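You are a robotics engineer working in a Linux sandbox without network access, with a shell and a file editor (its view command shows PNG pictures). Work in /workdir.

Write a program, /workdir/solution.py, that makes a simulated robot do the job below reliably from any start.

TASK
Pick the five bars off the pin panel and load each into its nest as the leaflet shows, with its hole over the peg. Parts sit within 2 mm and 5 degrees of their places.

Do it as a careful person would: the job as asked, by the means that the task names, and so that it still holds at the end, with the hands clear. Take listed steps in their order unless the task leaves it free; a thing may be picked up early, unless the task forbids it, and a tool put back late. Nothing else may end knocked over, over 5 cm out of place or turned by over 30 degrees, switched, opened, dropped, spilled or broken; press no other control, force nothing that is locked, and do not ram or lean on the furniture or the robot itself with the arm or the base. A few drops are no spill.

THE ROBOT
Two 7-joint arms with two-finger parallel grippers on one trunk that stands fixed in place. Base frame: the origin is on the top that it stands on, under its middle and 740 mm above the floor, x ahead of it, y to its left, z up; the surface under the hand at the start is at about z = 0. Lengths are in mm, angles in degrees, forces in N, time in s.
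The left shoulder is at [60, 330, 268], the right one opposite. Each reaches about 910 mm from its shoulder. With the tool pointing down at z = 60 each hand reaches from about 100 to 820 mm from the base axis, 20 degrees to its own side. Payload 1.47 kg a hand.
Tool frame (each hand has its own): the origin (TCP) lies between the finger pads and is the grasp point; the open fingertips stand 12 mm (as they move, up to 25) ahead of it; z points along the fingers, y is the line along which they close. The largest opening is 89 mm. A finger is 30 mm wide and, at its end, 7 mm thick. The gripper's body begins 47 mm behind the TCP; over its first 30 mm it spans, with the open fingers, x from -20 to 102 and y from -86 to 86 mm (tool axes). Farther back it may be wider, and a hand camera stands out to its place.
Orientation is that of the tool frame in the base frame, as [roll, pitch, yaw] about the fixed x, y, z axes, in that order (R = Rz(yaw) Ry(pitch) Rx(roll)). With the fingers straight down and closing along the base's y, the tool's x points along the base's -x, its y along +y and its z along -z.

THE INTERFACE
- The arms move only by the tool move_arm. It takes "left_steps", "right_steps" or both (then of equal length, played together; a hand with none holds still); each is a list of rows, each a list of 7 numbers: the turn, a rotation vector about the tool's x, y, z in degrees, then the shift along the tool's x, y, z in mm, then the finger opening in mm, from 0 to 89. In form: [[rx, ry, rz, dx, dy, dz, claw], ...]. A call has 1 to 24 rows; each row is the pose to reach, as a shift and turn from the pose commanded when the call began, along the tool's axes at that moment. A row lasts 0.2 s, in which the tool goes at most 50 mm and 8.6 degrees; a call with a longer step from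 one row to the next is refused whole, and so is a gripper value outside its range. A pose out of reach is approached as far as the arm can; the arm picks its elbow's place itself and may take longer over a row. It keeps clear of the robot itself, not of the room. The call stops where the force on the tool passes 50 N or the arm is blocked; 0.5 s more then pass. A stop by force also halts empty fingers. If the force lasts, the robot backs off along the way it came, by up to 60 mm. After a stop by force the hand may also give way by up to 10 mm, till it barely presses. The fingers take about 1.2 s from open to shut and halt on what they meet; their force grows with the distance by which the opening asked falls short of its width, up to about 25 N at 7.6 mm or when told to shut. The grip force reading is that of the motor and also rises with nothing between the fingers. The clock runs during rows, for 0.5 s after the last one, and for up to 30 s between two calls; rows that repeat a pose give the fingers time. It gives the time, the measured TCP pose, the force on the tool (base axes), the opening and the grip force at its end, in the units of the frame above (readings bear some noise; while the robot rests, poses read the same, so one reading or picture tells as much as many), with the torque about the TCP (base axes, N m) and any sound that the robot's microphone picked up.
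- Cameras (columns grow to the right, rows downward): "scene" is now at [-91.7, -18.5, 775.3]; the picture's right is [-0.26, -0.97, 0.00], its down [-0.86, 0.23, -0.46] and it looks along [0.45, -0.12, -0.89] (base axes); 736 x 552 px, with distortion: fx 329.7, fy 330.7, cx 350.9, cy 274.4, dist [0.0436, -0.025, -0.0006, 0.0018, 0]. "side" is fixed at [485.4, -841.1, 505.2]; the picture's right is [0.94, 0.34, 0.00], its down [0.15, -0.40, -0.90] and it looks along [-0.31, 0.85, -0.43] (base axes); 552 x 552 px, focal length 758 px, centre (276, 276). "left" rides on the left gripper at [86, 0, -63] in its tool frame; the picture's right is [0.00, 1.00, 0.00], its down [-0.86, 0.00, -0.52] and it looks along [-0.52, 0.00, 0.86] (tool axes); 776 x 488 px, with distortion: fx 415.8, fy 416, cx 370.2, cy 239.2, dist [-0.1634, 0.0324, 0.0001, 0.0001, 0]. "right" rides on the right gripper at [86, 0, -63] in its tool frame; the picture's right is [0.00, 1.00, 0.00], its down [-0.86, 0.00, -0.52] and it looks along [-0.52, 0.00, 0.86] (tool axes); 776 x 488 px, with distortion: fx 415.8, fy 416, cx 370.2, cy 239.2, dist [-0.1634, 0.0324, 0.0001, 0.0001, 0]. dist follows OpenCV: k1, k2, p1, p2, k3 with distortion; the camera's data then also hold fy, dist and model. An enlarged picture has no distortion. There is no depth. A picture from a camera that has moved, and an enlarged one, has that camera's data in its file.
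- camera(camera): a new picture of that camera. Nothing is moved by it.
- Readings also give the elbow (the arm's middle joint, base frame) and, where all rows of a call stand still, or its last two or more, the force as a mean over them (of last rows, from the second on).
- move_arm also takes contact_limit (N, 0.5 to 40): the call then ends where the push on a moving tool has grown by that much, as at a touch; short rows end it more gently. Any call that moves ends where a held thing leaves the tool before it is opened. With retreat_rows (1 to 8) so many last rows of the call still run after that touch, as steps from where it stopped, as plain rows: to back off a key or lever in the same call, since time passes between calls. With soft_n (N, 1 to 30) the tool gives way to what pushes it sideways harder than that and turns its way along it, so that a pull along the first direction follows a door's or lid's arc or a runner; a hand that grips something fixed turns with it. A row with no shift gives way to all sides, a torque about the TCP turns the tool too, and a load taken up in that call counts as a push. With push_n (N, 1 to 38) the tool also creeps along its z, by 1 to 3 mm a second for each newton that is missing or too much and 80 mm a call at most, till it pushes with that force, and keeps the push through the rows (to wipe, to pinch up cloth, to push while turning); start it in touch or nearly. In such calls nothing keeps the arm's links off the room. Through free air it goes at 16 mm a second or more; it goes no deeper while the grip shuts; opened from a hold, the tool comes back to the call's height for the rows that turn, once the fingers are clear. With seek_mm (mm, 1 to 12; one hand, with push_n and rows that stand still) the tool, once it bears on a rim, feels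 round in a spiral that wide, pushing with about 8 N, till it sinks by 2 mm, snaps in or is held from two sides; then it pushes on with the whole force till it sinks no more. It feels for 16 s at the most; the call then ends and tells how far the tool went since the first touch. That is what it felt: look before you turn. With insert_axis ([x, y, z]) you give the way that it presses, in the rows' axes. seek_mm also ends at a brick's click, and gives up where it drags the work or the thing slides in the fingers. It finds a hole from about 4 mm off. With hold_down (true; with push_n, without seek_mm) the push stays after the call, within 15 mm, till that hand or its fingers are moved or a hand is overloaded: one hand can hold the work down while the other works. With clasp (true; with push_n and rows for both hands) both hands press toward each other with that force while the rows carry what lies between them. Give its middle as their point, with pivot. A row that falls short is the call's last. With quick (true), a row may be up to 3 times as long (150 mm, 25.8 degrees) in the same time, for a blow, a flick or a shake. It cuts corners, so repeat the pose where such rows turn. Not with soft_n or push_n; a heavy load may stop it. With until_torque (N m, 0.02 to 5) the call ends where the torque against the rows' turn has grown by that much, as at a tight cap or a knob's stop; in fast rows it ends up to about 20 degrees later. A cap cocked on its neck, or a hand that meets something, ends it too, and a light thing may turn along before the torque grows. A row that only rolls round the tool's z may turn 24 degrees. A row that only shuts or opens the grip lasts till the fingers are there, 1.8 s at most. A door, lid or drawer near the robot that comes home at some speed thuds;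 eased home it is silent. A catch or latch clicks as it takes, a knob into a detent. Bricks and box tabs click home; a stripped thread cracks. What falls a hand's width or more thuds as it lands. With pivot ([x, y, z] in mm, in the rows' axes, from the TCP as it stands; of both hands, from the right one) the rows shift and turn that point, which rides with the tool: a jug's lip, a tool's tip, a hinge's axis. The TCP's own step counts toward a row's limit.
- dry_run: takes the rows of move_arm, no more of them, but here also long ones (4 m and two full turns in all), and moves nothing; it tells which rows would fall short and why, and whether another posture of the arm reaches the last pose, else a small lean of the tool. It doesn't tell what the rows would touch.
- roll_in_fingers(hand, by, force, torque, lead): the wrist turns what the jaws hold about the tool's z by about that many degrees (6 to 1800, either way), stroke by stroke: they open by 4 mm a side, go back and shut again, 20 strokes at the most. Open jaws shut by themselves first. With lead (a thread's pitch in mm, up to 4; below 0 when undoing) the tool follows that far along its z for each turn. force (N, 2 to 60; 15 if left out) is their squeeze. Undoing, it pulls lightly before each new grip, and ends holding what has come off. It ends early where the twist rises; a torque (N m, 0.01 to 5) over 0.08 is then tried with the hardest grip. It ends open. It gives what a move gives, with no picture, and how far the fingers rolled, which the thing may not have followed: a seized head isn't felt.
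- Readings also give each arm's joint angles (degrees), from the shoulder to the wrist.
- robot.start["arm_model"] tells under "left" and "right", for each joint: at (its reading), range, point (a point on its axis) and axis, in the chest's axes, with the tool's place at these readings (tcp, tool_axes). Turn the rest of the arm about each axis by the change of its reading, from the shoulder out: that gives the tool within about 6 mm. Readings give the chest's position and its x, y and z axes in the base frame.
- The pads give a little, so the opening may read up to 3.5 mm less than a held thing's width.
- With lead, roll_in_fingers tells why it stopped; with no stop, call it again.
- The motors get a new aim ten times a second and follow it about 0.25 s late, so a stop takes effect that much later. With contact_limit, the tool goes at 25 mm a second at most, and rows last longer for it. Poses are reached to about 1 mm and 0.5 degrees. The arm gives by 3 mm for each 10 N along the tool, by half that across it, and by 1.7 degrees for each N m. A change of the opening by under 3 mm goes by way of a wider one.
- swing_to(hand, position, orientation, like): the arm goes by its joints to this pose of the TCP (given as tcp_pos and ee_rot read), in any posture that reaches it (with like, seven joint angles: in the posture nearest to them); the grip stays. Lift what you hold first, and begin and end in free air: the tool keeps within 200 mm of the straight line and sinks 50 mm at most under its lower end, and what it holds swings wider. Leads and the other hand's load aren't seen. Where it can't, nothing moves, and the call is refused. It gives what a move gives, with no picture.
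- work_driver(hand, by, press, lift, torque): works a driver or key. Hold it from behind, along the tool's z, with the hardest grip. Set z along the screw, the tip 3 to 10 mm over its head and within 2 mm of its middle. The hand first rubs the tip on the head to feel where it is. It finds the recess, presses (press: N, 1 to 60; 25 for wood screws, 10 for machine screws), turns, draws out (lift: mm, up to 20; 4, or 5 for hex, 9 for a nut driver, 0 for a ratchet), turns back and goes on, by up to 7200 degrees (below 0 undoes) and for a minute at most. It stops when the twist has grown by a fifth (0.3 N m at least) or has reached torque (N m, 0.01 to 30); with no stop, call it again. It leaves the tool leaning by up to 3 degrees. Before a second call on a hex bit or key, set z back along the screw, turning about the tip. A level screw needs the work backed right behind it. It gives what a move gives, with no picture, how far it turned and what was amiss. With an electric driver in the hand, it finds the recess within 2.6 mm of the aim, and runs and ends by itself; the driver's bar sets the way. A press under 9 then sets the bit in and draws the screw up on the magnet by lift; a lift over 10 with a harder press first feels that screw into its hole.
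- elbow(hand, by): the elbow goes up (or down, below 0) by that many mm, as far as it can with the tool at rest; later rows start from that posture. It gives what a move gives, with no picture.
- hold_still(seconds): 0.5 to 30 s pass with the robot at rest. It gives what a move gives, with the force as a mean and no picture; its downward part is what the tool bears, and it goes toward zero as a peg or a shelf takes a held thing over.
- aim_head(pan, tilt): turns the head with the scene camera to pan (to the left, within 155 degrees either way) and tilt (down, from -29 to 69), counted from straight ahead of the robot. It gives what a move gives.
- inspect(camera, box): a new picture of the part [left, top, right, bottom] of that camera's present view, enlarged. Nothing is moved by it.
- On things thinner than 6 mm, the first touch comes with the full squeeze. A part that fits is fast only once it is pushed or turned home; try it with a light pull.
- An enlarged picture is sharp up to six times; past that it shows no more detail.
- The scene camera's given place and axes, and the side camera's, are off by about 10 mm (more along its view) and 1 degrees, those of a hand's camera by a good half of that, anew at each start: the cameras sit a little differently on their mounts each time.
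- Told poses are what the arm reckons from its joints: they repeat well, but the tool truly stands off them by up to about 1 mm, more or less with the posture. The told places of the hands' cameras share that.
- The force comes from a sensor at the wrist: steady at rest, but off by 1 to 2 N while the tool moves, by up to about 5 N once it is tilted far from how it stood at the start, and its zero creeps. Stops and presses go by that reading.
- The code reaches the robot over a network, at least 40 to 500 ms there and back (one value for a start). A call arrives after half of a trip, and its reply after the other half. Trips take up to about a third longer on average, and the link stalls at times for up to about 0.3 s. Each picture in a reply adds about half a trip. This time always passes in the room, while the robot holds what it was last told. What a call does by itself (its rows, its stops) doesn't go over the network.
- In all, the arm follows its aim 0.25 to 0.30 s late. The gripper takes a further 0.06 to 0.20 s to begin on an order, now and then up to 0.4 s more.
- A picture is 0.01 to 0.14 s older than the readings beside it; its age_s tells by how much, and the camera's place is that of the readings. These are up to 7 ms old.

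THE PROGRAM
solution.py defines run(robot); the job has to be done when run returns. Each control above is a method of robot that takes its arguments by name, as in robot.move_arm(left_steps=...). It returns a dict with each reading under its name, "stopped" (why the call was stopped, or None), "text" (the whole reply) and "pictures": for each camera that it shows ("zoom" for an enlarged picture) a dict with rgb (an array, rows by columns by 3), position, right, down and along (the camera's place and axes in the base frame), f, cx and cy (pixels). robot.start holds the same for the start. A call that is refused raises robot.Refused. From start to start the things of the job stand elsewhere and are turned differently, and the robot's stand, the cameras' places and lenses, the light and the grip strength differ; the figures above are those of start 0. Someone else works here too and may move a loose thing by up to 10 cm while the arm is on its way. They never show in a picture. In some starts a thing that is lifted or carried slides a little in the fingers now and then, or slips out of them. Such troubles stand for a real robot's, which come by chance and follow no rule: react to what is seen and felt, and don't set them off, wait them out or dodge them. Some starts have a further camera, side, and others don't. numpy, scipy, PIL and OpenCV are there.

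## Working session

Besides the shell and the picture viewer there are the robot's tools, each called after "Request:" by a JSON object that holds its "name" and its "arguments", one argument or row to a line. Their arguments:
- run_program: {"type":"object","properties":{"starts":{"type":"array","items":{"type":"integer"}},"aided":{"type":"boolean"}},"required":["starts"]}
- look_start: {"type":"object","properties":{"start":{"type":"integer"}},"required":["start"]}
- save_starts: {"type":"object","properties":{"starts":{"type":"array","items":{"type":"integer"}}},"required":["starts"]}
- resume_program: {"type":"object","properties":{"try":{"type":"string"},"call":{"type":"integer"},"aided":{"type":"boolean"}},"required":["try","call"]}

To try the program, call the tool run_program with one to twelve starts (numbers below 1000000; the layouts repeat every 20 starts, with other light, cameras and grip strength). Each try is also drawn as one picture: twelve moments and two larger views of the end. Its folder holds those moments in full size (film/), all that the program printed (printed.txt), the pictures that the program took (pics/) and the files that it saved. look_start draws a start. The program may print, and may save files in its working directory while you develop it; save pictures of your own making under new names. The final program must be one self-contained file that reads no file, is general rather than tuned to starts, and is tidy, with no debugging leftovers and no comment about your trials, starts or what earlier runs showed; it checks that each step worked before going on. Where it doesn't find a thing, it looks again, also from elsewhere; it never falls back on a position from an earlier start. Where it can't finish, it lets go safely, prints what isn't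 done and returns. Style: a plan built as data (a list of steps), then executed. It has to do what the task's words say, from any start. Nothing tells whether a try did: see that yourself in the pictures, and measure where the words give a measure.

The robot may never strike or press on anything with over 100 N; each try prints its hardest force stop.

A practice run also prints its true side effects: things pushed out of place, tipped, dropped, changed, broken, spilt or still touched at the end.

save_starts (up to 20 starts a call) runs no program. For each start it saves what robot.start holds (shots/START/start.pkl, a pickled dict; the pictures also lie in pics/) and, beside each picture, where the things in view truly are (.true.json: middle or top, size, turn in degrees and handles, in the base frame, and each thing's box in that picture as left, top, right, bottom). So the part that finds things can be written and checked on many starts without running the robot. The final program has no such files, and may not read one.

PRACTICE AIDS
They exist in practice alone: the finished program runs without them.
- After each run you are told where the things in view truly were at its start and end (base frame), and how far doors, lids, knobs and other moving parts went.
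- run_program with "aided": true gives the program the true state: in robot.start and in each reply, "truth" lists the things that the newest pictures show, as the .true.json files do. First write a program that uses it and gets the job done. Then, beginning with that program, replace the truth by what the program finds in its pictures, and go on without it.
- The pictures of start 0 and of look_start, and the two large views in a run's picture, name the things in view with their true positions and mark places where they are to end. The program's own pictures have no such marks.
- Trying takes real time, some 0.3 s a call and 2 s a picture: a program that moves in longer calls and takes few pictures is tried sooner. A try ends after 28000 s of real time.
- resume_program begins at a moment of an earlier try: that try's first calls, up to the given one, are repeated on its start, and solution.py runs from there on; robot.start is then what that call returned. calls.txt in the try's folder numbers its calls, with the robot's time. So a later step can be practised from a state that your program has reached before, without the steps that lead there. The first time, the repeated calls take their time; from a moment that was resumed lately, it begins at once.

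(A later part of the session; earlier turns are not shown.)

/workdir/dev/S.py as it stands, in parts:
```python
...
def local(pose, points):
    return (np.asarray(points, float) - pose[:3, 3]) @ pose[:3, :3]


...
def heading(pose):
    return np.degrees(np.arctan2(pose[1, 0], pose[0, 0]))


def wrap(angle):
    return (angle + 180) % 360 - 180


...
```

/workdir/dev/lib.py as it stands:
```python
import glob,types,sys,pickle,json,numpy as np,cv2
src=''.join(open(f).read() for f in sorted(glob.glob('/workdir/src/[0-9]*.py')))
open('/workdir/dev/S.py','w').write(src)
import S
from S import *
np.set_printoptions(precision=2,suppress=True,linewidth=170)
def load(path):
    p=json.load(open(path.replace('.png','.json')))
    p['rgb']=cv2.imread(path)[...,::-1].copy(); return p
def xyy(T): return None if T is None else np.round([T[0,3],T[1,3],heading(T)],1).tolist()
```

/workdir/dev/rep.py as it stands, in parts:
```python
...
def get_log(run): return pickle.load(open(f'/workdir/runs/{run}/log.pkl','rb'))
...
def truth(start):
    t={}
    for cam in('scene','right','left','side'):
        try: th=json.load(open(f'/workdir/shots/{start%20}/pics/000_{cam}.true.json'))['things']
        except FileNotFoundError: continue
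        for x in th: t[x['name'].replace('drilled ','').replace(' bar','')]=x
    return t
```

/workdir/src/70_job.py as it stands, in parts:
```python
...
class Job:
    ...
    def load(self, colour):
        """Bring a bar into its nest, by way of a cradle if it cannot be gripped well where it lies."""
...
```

```bash
cd /workdir; for s in 100 105 106 107 110; do echo == $s; grep -v '^   \(refit\|grip\|check\|\[dry\|\[refused\)' runs/015_start$s/printed.txt | uniq -c | cut -c1-150 | head -60; done
```

```text
== 100
      1   pick black z 34.0 tip [ 0.  0. -7.] lean -9 22.0 to [ 207.6  -214.63   48.92]
      1    hand black [ 0.08 -0.25 -0.07 -0.12  0.01 -0.13] 0.5 0.96 16
      1    hand black [ 0.08 -0.26 -0.03  0.05  0.09 -0.11] 0.5 0.98 13
      1    down -0.4 [-2.1  -0.22 10.87  0.03  0.12 -0.06]
      1   pick blue z 34.0 tip [ 0.   0.  -4.5] lean -12 22.0 to [ 207.52 -274.63   48.92]
      1    hand blue [ 0.02  0.24 -0.33 -0.06  0.12 -0.08] 0.12 0.97 7
      1    hand blue [ 0.    0.23 -0.39 -0.11  0.1  -0.1 ] 0.12 0.99 6
      1    down -0.0 [ 2.96  0.09 11.1  -0.1   0.04  0.02]
      1   pick steel z 33.9 tip [-1.5  0.  -4.5] lean -15 22.0 to [ 207.44 -334.63   48.92]
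      1    hand steel [ 0.02  0.25 -0.96  0.09 -0.12 -0.06] 0.0 0.94 5
      1    hand steel [-0.01  0.23 -0.95 -0.01 -0.16 -0.1 ] 0.0 0.94 5
      1    down 0.1 [ 3.72  0.38 10.96  0.1  -0.01 -0.02]
      1   pick red z 26.9 tip [ 0.  0. -2.] lean 0 22.0 to [204.93  15.36  34.01]
      1    hand red [ 0.07 -0.25  0.17 -0.21 -0.12 -0.2 ] 0.62 1.0 8
      1    hand red [ 0.03 -0.26  0.12 -0.38 -0.25 -0.21] 0.5 1.0 6
      1    down -1.5 [-0.25  0.46 10.03 -0.19  0.06 -0.2 ]
      1   pick red z 34.0 tip [ 0.   0.  -4.5] lean -12 22.0 to [ 207.35 -394.63   48.92]
      1    hand red [ 0.07  0.22 -0.44  0.11  0.11 -0.1 ] 0.25 1.0 3
      1    hand red [ 0.04  0.23 -0.48 -0.1   0.16 -0.11] 0.25 0.99 2
      1    down 0.6 [ 2.53  0.48 11.8   0.19 -0.12  0.05]
      1   pick brass z 26.9 tip [ 0.  0. -2.] lean 0 22.0 to [ 207.69 -154.63   48.92]
      1    [stop 198] stopped in row 17 (right hand): the held thing left the tool; the commanded pose is now the measured one
      1 the brass bar has left the fingers; trying again
      4 could not load the brass bar into nest 1: the fingers have no room at the brass bar
      1 NOT DONE: the brass bar is not in its nest
== 105
      1   pick red z 34.0 tip [ 0.  0. -7.] lean 6 22.0 to [ 497.05 -486.43   49.  ]
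      1    hand red [ 0.07  0.33 -2.62 -0.11 -6.27 -0.15] 0.5 1.0 10
      1    hand red [-0.02  0.3  -2.57  0.01 -6.26 -0.06] 0.5 1.0 8
      1    down 0.4 [-0.54 -0.6  11.91 -0.08 -0.21  0.04]
      1   pick black z 34.0 tip [ 0.  0. -7.] lean 0 22.0 to [ 369.99 -358.94   49.  ]
      1    hand black [ 0.07  0.38  0.13 -0.12 -0.05 -0.03] 0.5 1.0 14
      1    hand black [-0.02  0.37  0.17 -0.25 -0.09 -0.03] 0.5 1.0 11
      1    down 0.2 [-0.45  0.1  11.71 -0.22 -0.   -0.03]
      1   pick blue z 27.0 tip [-9.   0.  -0.5] lean -6 22.0 to [ 209.08 -194.61   34.02]
      1    hand blue [  0.09   0.93   1.75  -0.26 -20.11   0.67] 0.25 0.62 9
      1 the blue bar sits too far off in the fingers; trying again
      1    hand blue [  0.22  -0.02  -9.11   0.32 -18.64   0.29] 0.69 0.48 8
      1    hand blue [ -0.29   0.17  -8.74  -0.27 -19.52  -0.62] 0.44 0.53 6
      1    hand blue [ -0.07   0.45  -8.33   0.03 -19.76  -0.03] 0.47 0.6 5
      1    down 2.4 [ 5.81 -0.22 12.66  0.04  0.09 -0.46]
      1 could not load the blue bar into nest 3: the fingers have no room at the blue bar
      1   pick steel z 27.0 tip [ 0.  0. -2.] lean 0 22.0 to [ 454.7  -443.94   49.  ]
      1    hand steel [-0.01  0.35 -2.78  0.21 -0.59  0.1 ] 0.38 1.0 12
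      1    hand steel [-0.05  0.32 -2.71  0.1  -0.54  0.1 ] 0.29 1.0 10
      1    down -0.0 [-0.37 -0.65 11.47  0.1  -0.18  0.07]
      1   pick brass z 26.9 tip [-4.5  0.  -1.2] lean 3 22.0 to [ 120.82 -113.16   34.02]
      1    hand brass [ 0.09  0.32 -0.02  0.08  0.09 -0.04] 0.0 1.0 6
      1    hand brass [ 0.07  0.36 -0.05 -0.1  -0.02 -0.02] 0.0 1.0 3
      1    down -0.2 [ 0.86 -0.36 11.3   0.31  0.03  0.11]
      1   pick brass z 34.0 tip [ 0.  0. -7.] lean 0 22.0 to [ 327.63 -316.44   49.  ]
      1    hand brass [ 0.02  0.33 -0.46  0.12 -0.05  0.04] 0.5 0.95 10
      1    hand brass [-0.09  0.4  -1.31  0.13 -0.01 -0.11] 0.5 1.0 6
      1    down -0.2 [ 0.04 -0.35 11.34 -0.03 -0.03  0.04]
      3 could not load the blue bar into nest 3: the fingers have no room at the blue bar
      1 NOT DONE: the blue bar is not in its nest
== 106
      1   pick blue z 34.0 tip [ 0.   0.  -4.5] lean -12 22.0 to [ 207.26 -375.     48.95]
      1    hand blue [ 0.04  0.01 -0.23  0.27  0.18 -0.21] 0.0 1.0 6
      1    hand blue [ 0.08 -0.02 -0.21 -0.08  0.18 -0.18] 0.0 1.0 7
      1    down 0.5 [ 2.69 -0.05 11.69 -0.25 -0.21  0.29]
      1   pick steel z 33.9 tip [ 0.  0. -7.] lean -9 22.0 to [ 207.12 -434.99   48.95]
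      1    hand steel [-0.13 -0.06 -0.2   0.04 -0.4  -0.01] 0.5 1.0 15
      1    hand steel [-0.14  0.   -0.16  0.11 -0.32 -0.15] 0.34 1.0 12
      1    down 0.1 [-2.54 -0.41 11.28  0.07  0.1   0.01]
      1   pick black z 32.6 tip [10.5  0.  -2. ] lean 0 22.0 to [200.23  94.96  34.03]
      1    hand black [ 0.03 -0.01  0.24 -0.5   0.34 -0.06] 1.0 1.0 4
      1    hand black [ 0.05  0.01  0.23 -0.3   0.33 -0.05] 1.0 1.0 3
      1    down -0.1 [-0.16  0.88 11.36 -0.37  0.05  0.09]
      1   pick black z 34.0 tip [ 0.   0.  -4.5] lean -15 22.0 to [ 207.4  -315.     48.95]
      1    hand black [ 0.01  0.02  0.26 -0.09  0.07 -0.07] 0.0 0.98 8
      1    hand black [ 0.02  0.04  0.23 -0.18  0.11 -0.08] 0.0 0.99 5
      1    down -0.3 [ 2.86 -0.19 10.85 -0.07 -0.18  0.01]
      1   pick red z 27.0 tip [ 1.5  0.  -2. ] lean 0 18.0 to [ 206.98 -494.99   48.95]
      1    hand red [ 0.19  0.05 -0.49  0.14 -0.28 -0.07] 0.5 1.0 10
      1    [stop 190] stopped in row 3 (right hand): the held thing left the tool; the commanded pose is now the measured one
      1 the red bar has left the fingers; trying again
      1   pick brass z 26.9 tip [-10.5   0.   -2. ] lean 0 22.0 to [200.11  34.96  34.03]
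      1    hand brass [ 0.02 -0.06 -0.02 -0.15 -0.16 -0.18] 0.25 1.0 7
      1    hand brass [ 0.05 -0.05 -0.07  0.12 -0.18 -0.14] 0.25 1.0 4
      1    down 0.2 [ 0.6  -0.42 11.63 -0.52 -0.14 -0.22]
      1   pick brass z 34.0 tip [-1.5  0.  -4.5] lean -12 22.0 to [ 207.54 -255.     48.95]
      1    [stop 251] stopped in row 1 (right hand): the held thing left the tool; the commanded pose is now the measured one
      1 the brass bar has left the fingers; trying again
      1   pick brass z 34.0 tip [-1.5  0.  -2. ] lean -12 22.0 to [ 207.54 -255.     48.95]
      1    [stop 276] stopped in row 1 (right hand): the held thing left the tool; the commanded pose is now the measured one
      1 the brass bar has left the fingers; trying again
      4 could not load the brass bar into nest 1: the fingers have no room at the brass bar
      1 NOT DONE: the brass bar is not in its nest
== 107
      1   pick steel z 34.0 tip [ 0.  0. -7.] lean 0 22.0 to [ 453.35 -444.71   48.93]
      1    hand steel [ 0.01  0.01 -3.58  0.06  0.76 -0.16] 0.5 1.0 15
      1    hand steel [ 0.01  0.02 -3.59  0.07  0.76 -0.18] 0.18 1.0 12
      1    down -0.8 [ 0.29 -0.5  10.69  0.19  0.16  0.18]
      1   pick black z 32.6 tip [10.5  0.  -4.5] lean 3 22.0 to [ 75.5  -72.94  34.06]
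      1    hand black [-0.31  0.04 -0.36 -0.01 -0.48 -0.11] 1.0 1.0 2
      1    hand black [-0.29  0.04 -0.37  0.03 -0.47 -0.06] 1.0 1.0 2
      1    down 0.2 [ 0.03  0.49 11.67  0.07 -0.21  0.12]
      1   pick black z 34.1 tip [ 0.  0. -7.] lean 0 22.0 to [ 369.12 -359.24   48.93]
      1    hand black [ 0.07 -0.01  0.1   0.2  -0.07 -0.15] 0.5 1.0 16
      1    hand black [-0.02 -0.01 -0.79  0.16 -0.59 -0.13] 0.5 1.0 11
      1    down 0.1 [-0.3  -0.52 11.59  0.08 -0.31 -0.1 ]
      1   pick blue z 32.3 tip [ 9.   0.  -1.2] lean -3 22.0 to [ 244.06 -243.77   34.06]
      1    hand blue [-0.01  0.13  0.32  3.2   0.17 -0.43] 0.12 0.87 6
      1    hand blue [-0.07  0.05  0.19  3.    0.15 -0.25] 0.12 0.98 4
      1    down 0.0 [ 0.75  0.26 11.51 -0.04  0.05  0.02]
      1   pick blue z 34.0 tip [ 0.   0.  -4.5] lean -3 22.0 to [ 411.24 -401.98   48.93]
      1    hand blue [ 0.   -0.08 -0.25 -0.15 -0.24 -0.03] 0.5 0.89 4
      1 the blue bar sits too far off in the fingers; trying again
      1    hand blue [-0.16 -0.03 -0.38 -0.2   0.09 -0.1 ] 0.5 0.86 7
      1    hand blue [-0.14  0.   -0.39 -0.12  0.01 -0.18] 0.5 0.88 4
      1    down 0.2 [ 0.43  0.12 11.67 -0.04 -0.03  0.2 ]
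      1   pick blue z 34.1 tip [-1.5  0.  -7. ] lean -3 22.0 to [ 411.24 -401.98   48.93]
      1    hand blue [ 0.06  0.04 -3.33 -0.09  2.45 -0.51] 0.5 0.99 4
      1    hand blue [ 0.   -0.03 -3.44  0.06  2.62 -0.18] 0.5 1.0 1
      1    down -0.6 [ 0.16 -0.03 10.93 -0.04 -0.2  -0.11]
      1   pick red z 27.0 tip [-7.5  0.  -0.5] lean 6 22.0 to [ 159.78 -158.36   34.06]
      1    hand red [ 0.1   0.09 -0.3   0.1  -0.02  0.03] 0.12 1.0 8
      1    hand red [ 0.07  0.06 -0.26  0.21 -0.   -0.05] 0.12 1.0 4
      1    down -0.0 [ 1.36 -0.07 11.38 -0.19 -0.1   0.02]
      1   pick red z 34.0 tip [ 0.   0.  -1.2] lean 9 22.0 to [ 495.47 -487.45   48.93]
      1    hand red [ 0.07  0.04  0.02  0.14 -0.13 -0.18] 0.5 1.0 9
      1    hand red [ 0.04  0.04 -0.06  0.23 -0.09 -0.1 ] 0.5 1.0 5
      1    down 0.1 [ 1.4  -0.44 11.51  0.23 -0.07  0.09]
      1   pick brass z 27.0 tip [ 0.   0.  -1.2] lean 3 22.0 to [ 327.01 -316.51   48.93]
      1    [stop 313] stopped in row 1 (right hand): the held thing left the tool; the commanded pose is now the measured one
      1 the brass bar has left the fingers; trying again
      1   pick brass z 27.0 tip [ 1.5  0.  -1.2] lean 3 22.0 to [ 327.01 -316.51   48.93]
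      1    hand brass [ 0.02 -0.05  0.08  0.57 -0.09 -0.04] 0.5 1.0 13
      1    hand brass [ 0.03  0.01  0.03  0.09 -0.07 -0.11] 0.5 1.0 7
      1    down -0.2 [ 0.23 -0.32 11.31  0.14  0.01  0.16]
      1 all five bars are in their nests
== 110
      1 could not load the blue bar into nest 3: the fingers have no room at the blue bar
      1   pick red z 27.0 tip [-10.5   0.   -2. ] lean 0 22.0 to [200.9  -25.59  33.93]
      1    hand red [-0.02  0.12 -0.16 -0.07 -0.11 -0.11] 0.25 1.0 9
      1    hand red [ 0.03  0.11 -0.25 -0.06 -0.02 -0.11] 0.25 1.0 4
      1    down -2.6 [ 0.26 -0.17  8.87  0.05  0.06 -0.04]
      1   pick red z 33.9 tip [ 0.  0. -2.] lean 0 22.0 to [ 208.28 -495.7    49.07]
      1    hand red [ 0.09  0.13  0.11  0.23  0.19 -0.07] 0.5 1.0 11
      1    hand red [ 0.02  0.06  0.18 -0.07  0.24 -0.1 ] 0.5 1.0 8
      1    down -0.3 [ 0.06 -0.31 11.23 -0.2   0.18 -0.21]
      1   pick brass z 26.9 tip [ 0.  0. -2.] lean 0 22.0 to [205.9  -25.59  33.93]
      1    hand brass [ 0.16  0.17  0.02 -0.25  0.08 -0.14] 0.5 1.0 8
      1    hand brass [-0.02  0.15  0.1  -0.12  0.02 -0.07] 0.5 1.0 5
      1    down -0.2 [ 0.21  0.49 11.3  -0.24 -0.15  0.11]
      1   pick brass z 33.9 tip [ 0.   0.  -4.5] lean -12 22.0 to [ 208.73 -255.7    49.07]
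      1    hand brass [ 0.07 -0.12  0.48 -0.05 -0.43 -0.29] 0.0 0.92 8
      1    hand brass [-0.   -0.36  0.41  0.11 -0.33  0.11] 0.0 0.99 7
      1    down 0.0 [ 2.53  0.07 11.23  0.09  0.04  0.02]
      1   pick steel z 26.9 tip [-9.  0. -2.] lean 0 22.0 to [201.02  94.41  33.93]
      1    hand steel [ 0.05 -0.01  0.02 -0.42 -0.11 -0.31] 0.25 1.0 4
      1    hand steel [ 0.03  0.17  0.07 -0.12 -0.11 -0.22] 0.0 1.0 2
      1    down -5.4 [ 0.41 -1.28  5.94 -0.09  0.04 -0.32]
      1    hand steel [ 0.02  0.18  0.07 -0.1  -0.1  -0.22] 0.0 1.0 2
      1    down -5.9 [-0.02  0.16  5.58 -0.07  0.02  0.16]
      1    hand steel [ 0.05  0.19  0.05 -0.15 -0.12 -0.25] 0.0 1.0 2
      1    down -5.5 [0.18 0.02 6.01 0.01 0.01 0.21]
      1    hand steel [ 0.04  0.21  0.05 -0.08 -0.13 -0.21] 0.11 1.0 2
      1    down -6.1 [ 0.69 -0.09  5.36 -0.07  0.    0.06]
      1 the steel bar does not go down into its place; trying again
      1    hand steel [ 0.07  0.01  0.01 -0.28 -0.13 -0.25] 0.25 1.0 4
      1    hand steel [ 0.03  0.17  0.07 -0.15 -0.1  -0.22] 0.0 1.0 2
      1    down -5.9 [ 0.89 -0.79  5.51 -0.11  0.03 -0.33]
      1    hand steel [ 0.05  0.19  0.04 -0.19 -0.12 -0.26] 0.0 1.0 2
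      1    down -6.0 [ 0.17 -0.53  5.5   0.04  0.01  0.21]
      1    hand steel [ 0.05  0.19  0.04 -0.19 -0.12 -0.26] 0.0 1.0 2
      1    down -5.7 [ 0.47 -0.5   5.71  0.04  0.01 -0.28]
      1    hand steel [ 0.04  0.2   0.04 -0.12 -0.13 -0.21] 0.05 1.0 2
      1    down -5.6 [ 0.5  -0.55  5.89 -0.03  0.01  0.17]
      1   pick steel z 3.0 tip [ 0.  0. -2.] lean 0 22.0 to [205.96  34.41  33.93]
      1    hand steel [ 0.13  0.2  -0.36 -0.11 -0.15 -0.18] 0.5 1.0 6
      1    hand steel [-0.08  0.15 -0.27  0.38 -0.25 -0.03] 0.38 1.0 5
      1    down 0.1 [ 0.11 -0.23 11.58  0.04 -0.15  0.02]
      1   pick steel z 34.0 tip [ 0.  0. -7.] lean -9 22.0 to [ 208.39 -435.7    49.07]
      1    hand steel [ 0.06  0.12 -0.7  -0.03  2.55 -0.09] 0.5 1.0 14
      1 the steel bar sits too far off in the fingers; trying again
      1    hand steel [ 0.29  0.14 -1.03 -0.03  2.22 -0.07] 0.5 1.0 9
      1    hand steel [ 0.21  0.12 -0.88 -0.12  2.27 -0.09] 0.5 1.0 6
      1    down -0.4 [-1.53  0.17 11.02  0.13  0.09  0.08]
      1   pick steel z 33.9 tip [-1.5  0.  -2. ] lean -9 22.0 to [ 208.39 -435.7    49.07]
      1    hand steel [-0.12  0.15 -1.36  0.05  0.14 -0.12] 0.5 1.0 12
      1    hand steel [ 0.03  0.12 -1.66  0.03 -0.08 -0.02] 0.26 0.94 12
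      1    down 0.2 [-2.34 -0.15 11.49 -0.13  0.09 -0.23]
      1   pick black z 34.0 tip [-1.5  0.  -4.5] lean -15 22.0 to [ 208.61 -315.7    49.07]
      1    hand black [-0.05 -0.18  0.2  -0.21 -0.06 -0.11] 0.0 0.91 6
      1    hand black [-0.05 -0.19  0.14 -0.05  0.03 -0.08] 0.0 1.0 5
      1    down -0.3 [ 3.43  0.22 10.68  0.17 -0.12  0.01]
      3 could not load the blue bar into nest 3: the fingers have no room at the blue bar
      1 NOT DONE: the blue bar is not in its nest
```

```bash
cd /workdir/dev; cat ls.py lm.py | head -40; python - <<'E'
from rep import *
for s in (0,10,5,6):
    print(s,{k:(v.get('middle') or v.get('centre'),v.get('turn') or v.get('yaw')) for k,v in truth(s).items()})
print(truth(0)['red'])
E
ls ../runs/015_start100 ../runs/015_start100/film | head -40
```

```text
import sys,pickle,numpy as np
np.set_printoptions(precision=1,suppress=True,linewidth=220)
log=pickle.load(open(f'/workdir/runs/{sys.argv[1]}/log.pkl','rb'))
a,b=(int(sys.argv[2]),int(sys.argv[3])) if len(sys.argv)>3 else (0,10**6)
for k,(n,kw,o) in enumerate(log):
    if not a<=k<=b: continue
    if isinstance(o,str): print(k,n,'REFUSED',o[:100]); continue
    if n=='dry_run': print(k,n,'ok' if 'every row' in o['text'] else o['text'][:200]); continue
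    if n=='move_arm' and 'right_steps' in kw or n=='swing_to':
        print(k,f"t{o['time']:.0f}",len(kw.get('right_steps',[])),np.array(o['right_tcp_pos']),np.array(o['right_ee_rot']),'F',np.array(o['right_wrist_force']),'gap',o['right_finger_gap'],'J7',o['right_joint angles'][6],'CL' if 'contact_limit' in kw else '',(o['stopped'] or '')[:30])
    else: print(k,n,o.get('bench',{}).get('held'))
import sys,pickle,cv2,numpy as np
# lm.py run out cols scale [indices]
log=pickle.load(open(f'/workdir/runs/{sys.argv[1]}/log.pkl','rb'))
want=[int(a) for a in sys.argv[5:]]
ims=[]
for k,(n,kw,o) in enumerate(log):
    if n in('camera','inspect') and (not want or k in want):
        for c,p in o['pictures'].items():
            i=cv2.imdecode(p['rgb'],1)[...,::-1].copy()
            sc=float(sys.argv[4])*776/i.shape[1]
            i=cv2.resize(i,None,fx=sc,fy=sc,interpolation=cv2.INTER_AREA if sc<1 else cv2.INTER_CUBIC)
            cv2.putText(i,str(k),(4,16),0,0.55,(0,255,255),2); ims.append(i)
cols=int(sys.argv[3])
H=max(i.shape[0] for i in ims); W=max(i.shape[1] for i in ims)
m=np.zeros(((len(ims)+cols-1)//cols*H,cols*W,3),np.uint8)
for k,i in enumerate(ims): m[k//cols*H:k//cols*H+i.shape[0],k%cols*W:k%cols*W+i.shape[1]]=i
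cv2.imwrite(sys.argv[2],m); print(m.shape)
0 {'brass': ([209.0, 98.0, 27.0], 87.0), 'black': ([205.0, 195.0, 34.0], -90.0), 'blue': ([205.0, -45.0, 34.0], -90.0), 'steel': ([205.0, 135.0, 34.0], 90.0), 'red': ([201.0, 37.0, 27.0], 90.0), 'leaflet': ([521.0, -167.0, 133.0], -96.0)}
10 {'brass': ([203.0, 0.0, 27.0], 86.0), 'black': ([205.0, 95.0, 34.0], -90.0), 'blue': ([198.0, -120.0, 27.0], -82.0), 'steel': ([192.0, 55.0, 27.0], 85.0), 'red': ([190.0, -50.0, 27.0], 92.0), 'leaflet': ([411.0, -251.0, 133.0], -103.0)}
5 {'brass': ([139.0, -145.0, 27.0], 130.0), 'black': ([78.0, -71.0, 34.0], -45.0), 'blue': ([235.0, -214.0, 27.0], -39.0), 'steel': ([100.0, -96.0, 27.0], 131.0), 'red': ([207.0, -196.0, 34.0], 133.0), 'leaflet': ([407.0, -123.0, 133.0], -36.0)}
6 {'brass': ([193.0, -4.0, 27.0], 77.0), 'black': ([190.0, 97.0, 33.0], -85.0), 'blue': ([205.0, -145.0, 34.0], -90.0), 'steel': ([205.0, 35.0, 34.0], 90.0), 'red': ([213.0, -53.0, 27.0], 92.0), 'leaflet': ([500.0, -296.0, 133.0], -75.0)}
{'name': 'drilled red bar', 'centre': [201.0, 37.0, 27.0], 'size': [13.0, 70.0, 6.0], 'yaw': 90.0, 'tilt': 0, 'foot_top_z': [24.0, 30.0], 'box': [269, 292, 320, 308]}
../runs/015_start100:
calls.txt
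film
film.png
log.pkl
pics
printed.txt
solution.py

../runs/015_start100/film:
00_0s.png
01_21s.png
02_51s.png
03_68s.png
04_98s.png
05_120s.png
06_157s.png
07_190s.png
08_237s.png
09_282s.png
10_360s.png
11_419s.png
```

```bash
cd /workdir; python dev/ls.py 015_start100 190 215; python dev/lm.py 015_start100 dev/a.png 2 1.0 204 208
```

```text
190 t308 1 [208.9  98.4  49.8] [179.8   0.4  -2.5] F [-0.1 -0.3  0.1] gap 13.3 J7 77.8  
191 t310 4 [208.6  98.4  65.8] [179.8   0.4  -2.5] F [ 0.  -0.2 -0.2] gap 13.3 J7 77.1  
192 t311 4 [208.7  98.5 111.8] [179.8   0.4  -2.6] F [-0.4 -0.2 -0.8] gap 13.3 J7 75.1  
193 elbow brass
194 dry_run ok
195 t318 23 [209.   98.2 112.2] [179.6   0.2 135.5] F [ 0.  -0.2 -0.5] gap 12.9 J7 -60.6  
196 elbow brass
197 dry_run ok
198 t325 17 [ 208.6 -110.4  113.7] [-179.6    0.2  179.9] F [-0.2 -0.1 -0.2] gap 0.0 J7 -131.2  stopped in row 17 (right hand)
199 t326 1 [ 208.6 -109.6  113.8] [-180.     0.3  180. ] F [-0.3  0.   0.1] gap 21.8 J7 -131.4  
200 elbow None
201 dry_run ok
202 t333 23 [183.4 -87.4 169. ] [179.9   3.9  55.8] F [-0.1  0.  -0.5] gap 88.8 J7 -16.5  
203 elbow None
204 dry_run ok
205 t336 1 [174.6 -79.4 187.5] [179.9   3.9  55.9] F [-0.5  0.   0.2] gap 88.8 J7 -1.1  
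206 camera None
207 elbow None
208 dry_run ok
209 t340 4 [ 230.9 -158.6  186. ] [-179.7   -7.9   56. ] F [ 0.2 -0.2  0.1] gap 88.8 J7 -16.5  
210 camera None
211 dry_run ok
212 t349 3 [ 181.9 -156.8  187.9] [179.8   4.1  42.7] F [-0.2 -0.4  0.1] gap 88.8 J7 1.2  
213 camera None
214 elbow None
215 dry_run okTraceback (most recent call last):
  File "/workdir/dev/lm.py", line 14, in <module>
    H=max(i.shape[0] for i in ims); W=max(i.shape[1] for i in ims)
ValueError: max() iterable argument is empty
```

```bash
cd /workdir; python dev/lm.py 015_start100 dev/a.png 2 1.0 206 210
```

```text
(488, 1552, 3)
```

View /workdir/dev/a.png

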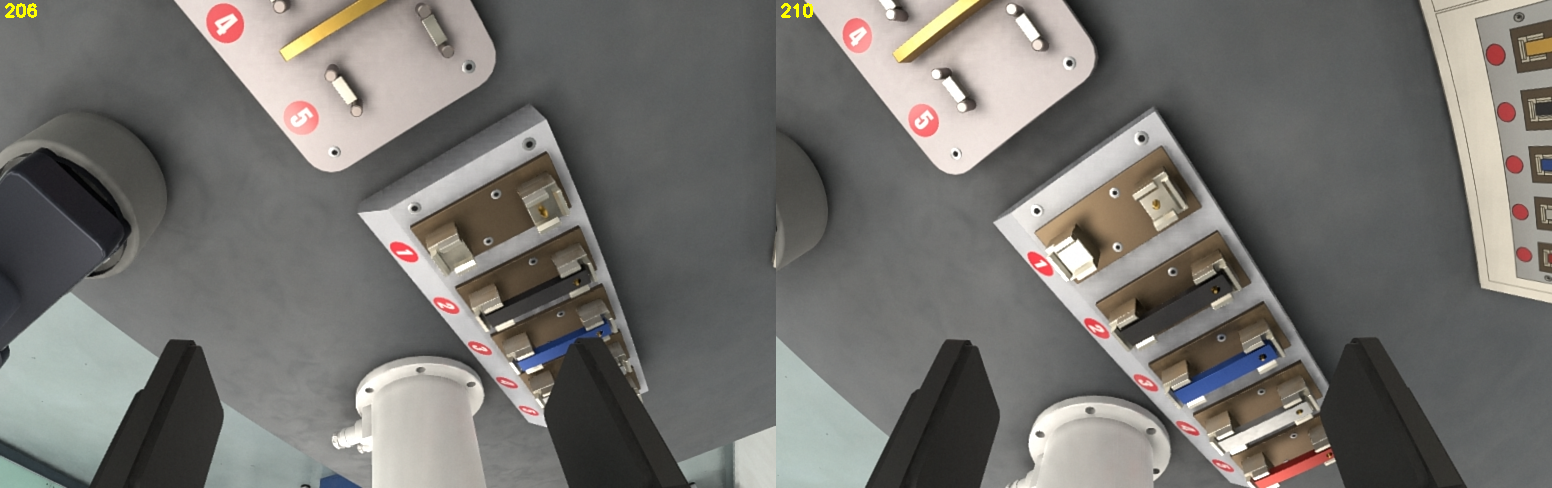

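```bash
cd /workdir; python dev/ls.py 015_start106 183 191;echo; python dev/ls.py 015_start106 241 252; echo; python dev/ls.py 015_start106 267 277; echo; python dev/ls.py 015_start107 303 314; python - <<'E'
import pickle
log=pickle.load(open('/workdir/runs/015_start106/log.pkl','rb'))
for k in (249,250,251): print(k,log[k][0],{a:b for a,b in log[k][1].items() if 'steps' not in a},log[k][2]['text'][:700])
E
```

```text
183 elbow red
184 dry_run ok
185 t354 23 [ 205.9 -495.1  115.8] [-179.6   -0.6  179.6] F [ 0.1  0.  -0.2] gap 12.9 J7 140.0  
186 dry_run ok
187 camera red
188 inspect red
189 t360 5 [ 206.8 -495.7   86.1] [-179.8   -0.8  179.6] F [-0.2 -0.3  0. ] gap 12.9 J7 140.1  
190 t362 3 [ 209.5 -495.3   83.9] [-179.8   -0.8  179.6] F [-0.2 -0.2  0.2] gap 0.0 J7 140.4  stopped in row 3 (right hand):
191 t363 1 [ 209.6 -495.4   83.9] [-179.7   -0.8  179.6] F [-0.2 -0.2  0. ] gap 22.1 J7 140.4  

241 camera None
242 t456 6 [196.6  36.   69. ] [-179.9   12.  -179.5] F [-0.7 -0.3 -0.4] gap 22.1 J7 -87.2  
243 t458 3 [197.5  35.4  69.3] [-180.    12.  -179.6] F [-0.7 -0.1 -0.3] gap 22.1 J7 -87.4  
244 t459 3 [195.9  35.4  68.8] [-180.    12.  -179.6] F [-0.5 -0.3 -0.4] gap 22.1 J7 -87.1  
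245 t461 3 [197.6  35.   68.9] [-179.9   12.  -179.6] F [-0.6 -0.3 -0.5] gap 22.1 J7 -87.3  
246 camera None
247 t463 3 [197.   35.2  69.8] [-180.    12.  -179.6] F [-0.8 -0.3 -0.5] gap 22.1 J7 -87.4  
248 t468 16 [196.9  34.9  53.2] [-180.    12.  -179.6] F [-0.5 -0.3 -0.3] gap 22.1 J7 -82.5 CL 
249 t470 1 [196.8  34.8  53.2] [-180.    12.5 -179.5] F [-0.8 -0.2 -0.4] gap 12.9 J7 -81.4  
250 t472 4 [196.7  34.9  69.9] [-180.    12.5 -179.6] F [-0.9 -0.3 -0.6] gap 8.1 J7 -86.5  
251 t473 4 [196.7  34.7  69.5] [-179.9   12.5 -179.6] F [-0.7 -0.2 -0.6] gap 0.0 J7 -86.5  stopped in row 1 (right hand):
252 t475 1 [196.8  34.7  69.7] [-180.    12.5 -179.6] F [-0.7 -0.3 -0.5] gap 22.1 J7 -86.5  

267 t504 6 [196.5  35.7  72. ] [-179.9   12.3  179. ] F [-0.5 -0.3 -0.3] gap 22.1 J7 -86.0  
268 camera None
269 t509 16 [196.8  36.   55.9] [-179.9   12.3  179. ] F [-0.5 -0.4 -0.5] gap 22.1 J7 -83.7 CL 
270 t511 1 [196.8  35.8  55.9] [-179.9   12.3  179. ] F [-0.4 -1.  -0.3] gap 13.2 J7 -83.7  
271 t512 4 [196.7  35.4  72.5] [-179.9   12.3  179. ] F [-0.4 -0.2 -1.1] gap 13.2 J7 -86.2  
272 t514 4 [196.6  35.6 112. ] [-179.9   12.3  179. ] F [-0.4 -0.3 -0.9] gap 13.2 J7 -90.9  
273 dry_run ok
274 t521 23 [196.6  35.9 112.3] [-179.9   12.3   31.6] F [-0.1 -0.4  0. ] gap 7.3 J7 29.1  
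275 dry_run ok
276 t523 16 [196.9  35.7 112.2] [-179.9   12.3   31.7] F [ 0.2 -0.3 -0.2] gap 0.0 J7 29.0  stopped in row 1 (right hand):
277 t524 1 [196.8  35.7 112.1] [-179.9   12.3   31.7] F [ 0.2 -0.2 -0.1] gap 22.1 J7 29.0  

303 t481 7 [ 147.1 -135.5   65.3] [-180.     3.    34.1] F [0.5 0.6 0. ] gap 21.9 J7 15.5  
304 t483 3 [ 147.8 -135.    65.1] [-179.9    3.    34. ] F [0.1 0.7 0.3] gap 21.9 J7 15.4  
305 t484 3 [ 147.3 -135.4   65. ] [-180.     3.3   34.1] F [ 0.4  0.6 -0.3] gap 21.9 J7 15.3  
306 camera None
307 t489 15 [ 147.9 -135.5   51.1] [-180.     3.3   34.1] F [ 0.1  0.8 -0.3] gap 21.9 J7 15.0 CL 
308 t490 1 [ 148.  -135.5   51.2] [-180.     3.3   34.1] F [0.4 0.6 0. ] gap 13.3 J7 15.1  
309 t492 4 [ 147.9 -135.9   67.1] [-180.     3.3   34.1] F [ 0.4  0.8 -0.6] gap 13.3 J7 15.2  
310 t494 4 [ 147.8 -135.8  112. ] [-179.9    3.3   34. ] F [ 0.   0.5 -0.9] gap 13.3 J7 15.7  
311 elbow brass
312 dry_run ok
313 t497 23 [ 147.8 -135.7  112.3] [-180.     3.3   34.1] F [ 0.   0.7 -0.2] gap 0.0 J7 21.8  stopped in row 1 (right hand):
314 t499 1 [ 147.8 -135.7  112.3] [-180.     3.3   34.1] F [ 0.1  0.7 -0.1] gap 21.9 J7 21.8  
249 move_arm {} time: 469.9
left_tcp_pos: [319.7, 479.9, 470.0]
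left_ee_rot: [-180.0, 0.0, -180.0]
left_wrist_force: [-0.3, 0.0, 0.2]
left_mean force: [-0.3, 0.01, 0.11]
left_torque: [0.01, -0.05, 0.0]
left_finger_gap: 88.8
left_grasp_force: 0.0
left_joint angles: [47.7, -44.9, -37.0, 99.5, -28.2, 116.0, -173.7]
left_elbow: [-35.9, 481.9, 505.0]
right_tcp_pos: [196.8, 34.8, 53.2]
right_ee_rot: [-180.0, 12.5, -179.5]
right_wrist_force: [-0.8, -0.2, -0.4]
right_mean force: [-0.73, -0.26, -0.36]
right_torque: [0.05, -0.12, 0.02]
right_finger_gap: 12.9
right_grasp_force: 28.2
right_joint angles: [36.1, 4.1, 36.0, 147.4, -30.8, 28.8, -81.4]
right_elbow: [93.0, -267.9, 556.9]
right joints allow a turn about the t
250 move_arm {} time: 471.7
left_tcp_pos: [319.7, 479.9, 470.0]
left_ee_rot: [-180.0, 0.0, -180.0]
left_wrist_force: [-0.3, -0.1, 0.1]
left_torque: [0.01, -0.05, 0.0]
left_finger_gap: 88.8
left_grasp_force: 0.1
left_joint angles: [47.7, -44.9, -37.0, 99.5, -28.2, 116.0, -173.7]
left_elbow: [-35.9, 481.9, 505.0]
right_tcp_pos: [196.7, 34.9, 69.9]
right_ee_rot: [-180.0, 12.5, -179.6]
right_wrist_force: [-0.9, -0.3, -0.6]
right_torque: [0.05, -0.15, 0.02]
right_finger_gap: 8.1
right_grasp_force: 0.9
right_joint angles: [36.0, 0.4, 37.0, 147.5, -24.4, 30.7, -86.5]
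right_elbow: [77.0, -277.8, 560.9]
right joints allow a turn about the tool's z of: [260.0, -80.0]
chest position: [0.1, 0.0, 267.9]
chest axes: [[1.
251 move_arm {} time: 472.9
left_tcp_pos: [319.7, 479.9, 470.0]
left_ee_rot: [-180.0, 0.0, -180.0]
left_wrist_force: [-0.4, -0.1, 0.2]
left_torque: [0.01, -0.07, 0.0]
left_finger_gap: 88.8
left_grasp_force: 0.1
left_joint angles: [47.7, -44.9, -37.0, 99.5, -28.2, 116.0, -173.7]
left_elbow: [-35.9, 481.9, 505.0]
right_tcp_pos: [196.7, 34.7, 69.5]
right_ee_rot: [-179.9, 12.5, -179.6]
right_wrist_force: [-0.7, -0.2, -0.6]
right_torque: [0.03, -0.15, 0.01]
right_finger_gap: 0.0
right_grasp_force: 22.9
right_joint angles: [36.0, 0.5, 37.0, 147.5, -24.5, 30.6, -86.5]
right_elbow: [77.0, -277.8, 560.9]
right joints allow a turn about the tool's z of: [260.0, -80.0]
chest position: [0.1, 0.0, 267.9]
chest axes: [[1
```

```bash
cd /workdir/dev; pip list 2>/dev/null | head -40; cat > mkfall.py <<'E'
from rep import *
import gc
out=[]
for s in (40,41,43,44,46,53):
    log=get_log(f'014_start{s}')
    state={}; pend={}
    for k,(n,kw,o) in enumerate(log):
        if isinstance(o,str): continue
        for t in o.get('truth') or []:
            if 'bar' in t['name']: state[t['name'].split()[1]]=t
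        if o.get('stopped') is None and n=='move_arm' and 'right_steps' in kw and any(r[6]==19 for r in kw['right_steps']):
            pend[o['bench']['held']]=(k,o['right_tcp_pos'])
        if n=='camera':
            for t in o.get('truth') or []:
                c=t['name'].split()[1] if 'bar' in t['name'] else None
                if c in pend and o['bench']['held']!=c:
                    k0,at=pend.pop(c); out.append(dict(start=s,k0=k0,k=k,colour=c,at=at,t=t,parts=o['bench']['parts'],others={a:b for a,b in state.items() if a!=c}))
    # keep a slim copy of the log: only the first pictures after each drop
    keep=set()
    for d in out:
        if d['start']==s: keep|=set([k for k in range(d['k0'],len(log)) if log[k][0]=='camera'][:6])
    slim=[]
    for k,(n,kw,o) in enumerate(log):
        if not isinstance(o,str) and k>60 and k not in keep: o={a:b for a,b in o.items() if a!='pictures'}; n=n if n not in('camera','inspect') else 'dropped_'+n
        slim.append((n,kw,o))
    pickle.dump(slim,open(f'/workdir/runs/014_start{s}/log.pkl','wb'))
    del log,slim; gc.collect()
pickle.dump(out,open('fallen.pkl','wb'))
for d in out:
    t=d['t']; c=np.array(t['centre']); P,F=d['parts']['panel'],d['parts']['fixture']
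    name,Q=min((('P',P),('F',F)),key=lambda x:np.linalg.norm((x[1][:3,3]-c)[:2]))
    print(d['start'],d['k0'],d['colour'].ljust(5),'from',name,local(Q,d['at']).round(),'to',local(Q,c).round(),'yaw',round(wrap(t['yaw']+90-heading(Q))),'tilt',t['tilt'],t['foot_top_z'])
E
python mkfall.py; du -sh ../runs/014*
```

```text
40 125 blue  from F [  6. 154. 112.] to [ 3. 92. 31.] yaw -180 tilt 180 [28.0, 34.0]
40 170 black from P [ 109. -120.   74.] to [  89. -126.    3.] yaw 85 tilt 0 [0.0, 6.0]
40 214 black from P [  88. -123.  112.] to [  84. -139.    3.] yaw -27 tilt 180 [0.0, 6.0]
40 431 steel from F [  6. -60. 112.] to [-12. -73.  35.] yaw 46 tilt 0 [32.0, 38.0]
40 467 red   from P [ 96. -60. 112.] to [137. -93.   3.] yaw 8 tilt 180 [0.0, 6.0]
40 487 red   from P [137. -93.  89.] to [137. -92.   7.] yaw -156 tilt 90 [0.0, 13.0]
40 910 brass from P [  4.  23. 112.] to [16. 18. 27.] yaw -90 tilt 0 [24.0, 30.0]
41 54 blue  from F [-139.   89.  112.] to [-121.  121.    3.] yaw -22 tilt 0 [0.0, 6.0]
41 87 blue  from P [   7. -120.  100.] to [   2. -118.   34.] yaw 0 tilt 0 [31.0, 37.0]
41 161 brass from F [ -3. 121. 112.] to [ 21. 169.  24.] yaw 90 tilt 38 [0.0, 48.0]
41 709 steel from P [  1.  60. 112.] to [-5. 51. 34.] yaw 154 tilt 23 [24.0, 44.0]
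41 741 red   from P [  4. -82. 112.] to [  3. -82.  27.] yaw 177 tilt 0 [24.0, 30.0]
41 768 red   from P [  5. -84. 112.] to [ 10. -70.  27.] yaw 141 tilt 0 [24.0, 30.0]
41 799 black from P [  0.  48. 112.] to [-5. -8. 32.] yaw -22 tilt 172 [24.0, 39.0]
41 869 black from P [  6.   0. 112.] to [-1. -4. 38.] yaw -179 tilt 41 [31.0, 44.0]
43 125 blue  from F [  1.  -0. 114.] to [ 4.  1. 35.] yaw -98 tilt 0 [32.0, 38.0]
43 156 black from P [   2. -107.  112.] to [ -2. -93.  31.] yaw 169 tilt 15 [24.0, 38.0]
43 185 black from P [  -2. -102.  112.] to [   0. -101.   34.] yaw 34 tilt 32 [25.0, 43.0]
43 434 steel from P [  0.  86. 113.] to [-15.  21.  27.] yaw 179 tilt 0 [24.0, 30.0]
43 483 steel from P [  9.  60. 112.] to [-13.  31.  27.] yaw 90 tilt 0 [24.0, 30.0]
43 555 red   from P [ 79. -20. 112.] to [87. 14.  3.] yaw -13 tilt 0 [0.0, 6.0]
43 592 red   from P [ 86.  15. 112.] to [81. 17.  3.] yaw -155 tilt 0 [0.0, 6.0]
43 618 brass from P [  5. -61. 101.] to [ -2. -48.  27.] yaw -87 tilt 180 [24.0, 30.0]
44 43 brass from P [ -0.   0. 112.] to [ 0. -1. 40.] yaw -37 tilt 0 [37.0, 43.0]
44 100 steel from P [   5. -272.  112.] to [  -5. -165.   29.] yaw 131 tilt 176 [24.0, 34.0]
44 139 steel from P [  69. -120.  112.] to [   5. -120.   34.] yaw 2 tilt 0 [31.0, 37.0]
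44 222 red   from P [ 96.  -1. 111.] to [114.  20.   3.] yaw 175 tilt 0 [0.0, 6.0]
44 247 red   from P [115.  20. 112.] to [115.  19.   3.] yaw -3 tilt 0 [0.0, 6.0]
44 545 blue  from P [  4. -60. 112.] to [ 94. -77.   3.] yaw 40 tilt 0 [0.0, 6.0]
44 567 blue  from P [ 94. -79. 112.] to [ 94. -79.   3.] yaw -15 tilt 0 [0.0, 6.0]
44 825 black from P [   5. -126.  113.] to [  4. -52.  35.] yaw 90 tilt 93 [24.0, 46.0]
46 155 blue  from P [   8. -120.   98.] to [ -1. -93.  27.] yaw 9 tilt 0 [24.0, 30.0]
46 221 blue  from P [ 48. -43. 112.] to [ 89. -25.   3.] yaw 3 tilt 0 [0.0, 6.0]
46 324 steel from P [ -4.  60. 112.] to [ 0. 55. 37.] yaw 171 tilt 6 [30.0, 44.0]
46 348 steel from F [ -1. 159. 350.] to [-13. 167.   3.] yaw -178 tilt 180 [0.0, 6.0]
46 402 black from P [   6. -180.  112.] to [ -40. -169.    3.] yaw 1 tilt 0 [0.0, 6.0]
46 517 red   from F [   2. -119.  114.] to [   6. -115.   54.] yaw 11 tilt 19 [46.0, 61.0]
46 538 red   from F [   4. -125.  112.] to [   7. -130.   35.] yaw 119 tilt 0 [32.0, 38.0]
46 627 brass from P [ 78.  60. 112.] to [11. 61. 34.] yaw 179 tilt 180 [31.0, 37.0]
46 681 brass from P [ 68.  60. 112.] to [35. 27. 27.] yaw -43 tilt 0 [24.0, 30.0]
53 39 brass from P [  1.  -0. 112.] to [-1.  1. 31.] yaw -43 tilt 90 [24.0, 37.0]
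53 625 black from P [ -0.  46. 112.] to [-0. 61. 31.] yaw -57 tilt 7 [24.0, 38.0]
53 648 red   from F [  -1. -121.  110.] to [ -1. -86.  33.] yaw 0 tilt 24 [28.0, 39.0]
53 686 blue  from F [-139.   89.   75.] to [-139.   86.    3.] yaw -17 tilt 0 [0.0, 6.0]
53 723 blue  from F [  1. 230.  98.] to [-13. 170.   3.] yaw 1 tilt 180 [0.0, 6.0]
447M	../runs/014_start40
440M	../runs/014_start41
88M	../runs/014_start43
604M	../runs/014_start44
171M	../runs/014_start46
400M	../runs/014_start53
```

```bash
cd /workdir/dev; python - <<'E'
from rep import *
import glob
print({t['tilt'] for s in range(20) for t in truth(s).values()})
for r in sorted(glob.glob('/workdir/runs/015_*')):
    try: log=get_log(r.split('/')[-1])
    except Exception as e: continue
    k=next(k for k,(n,kw,o) in enumerate(log) if not isinstance(o,str) and o.get('bench',{}).get('bars'))
    b=log[k][2]['bench']; P=b['parts']['panel']
    print(r[-3:],k,sorted(b['bars']))
    if r.endswith('110'):
        for c,B in b['bars'].items(): print(c,local(P,B[:3,3]),B[2,:3],heading(B))
        B=log[-1][2]['bench']['bars']['blue']; print(B)
E
cat t11.py; cat t9.py | head -30
```

```text
{0, 9}
100 25 ['black', 'blue', 'brass', 'red', 'steel']
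101 25 ['black', 'blue', 'brass', 'red', 'steel']
102 25 ['black', 'blue', 'brass', 'red', 'steel']
103 25 ['black', 'blue', 'brass', 'red', 'steel']
105 29 ['black', 'blue', 'brass', 'red', 'steel']
106 35 ['black', 'blue', 'brass', 'red', 'steel']
107 25 ['black', 'blue', 'brass', 'red', 'steel']
109 24 ['black', 'blue', 'brass', 'red', 'steel']
110 26 ['blue', 'brass', 'red', 'steel']
red [-14.48 -25.24  27.02] [-0.  0.  1.] -178.5462489716177
brass [-1.56 25.08 26.96] [-0.  0.  1.] 176.35552697767463
blue [ -7.16 -95.1   27.06] [-0. -0.  1.] 8.376001276276545
steel [-12.58  79.95  26.94] [-0.  0.  1.] 174.48836392068853
[[   0.99   -0.15    0.    198.64]
 [   0.15    0.99    0.   -120.68]
 [  -0.     -0.      1.     26.99]
 [   0.      0.      0.      1.  ]]
113 27 ['black', 'blue', 'brass', 'red', 'steel']
from rep import *
import glob,os,time
class FA(Arm):
    def __init__(s): s.base=np.array([60.,-330,268])
plan=dict(brass=0,black=1,blue=2,steel=3,red=4)
for r in sys.argv[1:] or [os.path.basename(r) for r in sorted(glob.glob('/workdir/runs/009_*'))]:
    b,vs,log=views(r); P=b.parts['panel']; b.head_pan=heading(P)
    vv=[v for v in vs.values() if v.kind=='camera' and v.pose[2,3]<330 and v.shows(P[:3,3][None]+[0,0,30])[0]]; L=put(P,PANEL.light)
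    b.white=np.median(np.concatenate([v.colours(L)[v.shows(L)] for v in vv]),axis=0)
    t=time.time(); b.find_bars(vv,P[:3,3],170,[34],LYING); print(r,len(b.bars),round(time.time()-t,1), [b.read_plan(v) for v in vs.values() if v.kind=='inspect'])
    for c in sorted(b.bars,key=lambda c:-b.bars[c][2,3]):
        t=time.time(); N=b.nest(plan[c]); tr=choose_transfer(b,FA(),c,N); t=time.time()-t
        if tr is None: print('   ',c,'NONE',round(t,1)); continue
        tip=put(tr.grasp,[0,0,fingertip(13)]); 
        print('   ',c,f'{t:.1f}s z {b.bars[c][2,3]:.1f} along {tip[0]:.1f} depth {3-tip[2]:.1f} lean {np.degrees(np.arcsin(tr.grasp[0,2])):.0f} facing {tool_yaw(tr.grasp):.0f} open {tr.opening}','nest' if tr.goal is N else local(P,tr.goal[:3,3]))
        b.bars[c]=N
from rep import *
import glob,os,time
def tpose(x): return frame(x['centre'],x['yaw']+90)
def draw(v,bar,img,sc,off):
    w=edge_weights(v,bar)
    for pts,ww in zip(EDGE_POINTS,w):
        if ww>0:
            for p in (v.pixels(put(bar,pts))-off+0.5)*sc-0.5: cv2.circle(img,tuple(np.rint(p).astype(int)),0,(0,255,0),-1)
def crop(v,bar,sc=3,R=(34,82)):
    c=np.rint(v.pixels(bar[:3,3])).astype(int); off=c-R
    im=cv2.getRectSubPix(v.rgb,(2*R[0]+1,2*R[1]+1),tuple(map(float,c)))[...,::-1].astype(np.uint8)
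    im=cv2.resize(im,None,fx=sc,fy=sc,interpolation=cv2.INTER_CUBIC); draw(v,bar,im,sc,off); return im
if __name__=='__main__':
  runs=sys.argv[1:] or [os.path.basename(r) for r in sorted(glob.glob('/workdir/runs/009_*'))]
  for r in runs:
    b,vs,log=views(r); s=int(r.split('start')[1]); TT=truth(s); T={n:tpose(x) for n,x in TT.items() if n!='leaflet'}
    P=b.parts['panel']
    vv=[v for v in vs.values() if v.kind=='camera' and v.pose[2,3]<330 and v.shows(P[:3,3][None]+[0,0,30])[0]]
    g=sorted([g for v in vv for g in bar_guesses(v,put(P,(0,0,34)),170)],key=lambda g:-g[0])
    done=[]; ims=[]; print(r)
    for sc,p in g:
        if any(np.all(np.abs(local(q,p[:3,3])[:2])<(40,9)) for q in done): continue
        if len(done)>=8: break
        t=time.time()
        p=p@fit_bar(vv,[p]*len(vv),(4,2,3,2,6,3),rims=False)
        hs=np.array([hole_signs(v,p) for v in vv]); h=np.nansum(np.log(hs[:,0]/hs[:,1]))
        if h<0: p=p@HALF_TURN
        p=p@fit_bar(vv,[p]*len(vv),(1,1,1,1.5,2,1)); t=time.time()-t
        done.append(p)
        n=min(T,key=lambda n:np.linalg.norm((T[n]-p)[:2,3])); d=between(T[n],p); ok=np.hypot(*d[:2])<6
```

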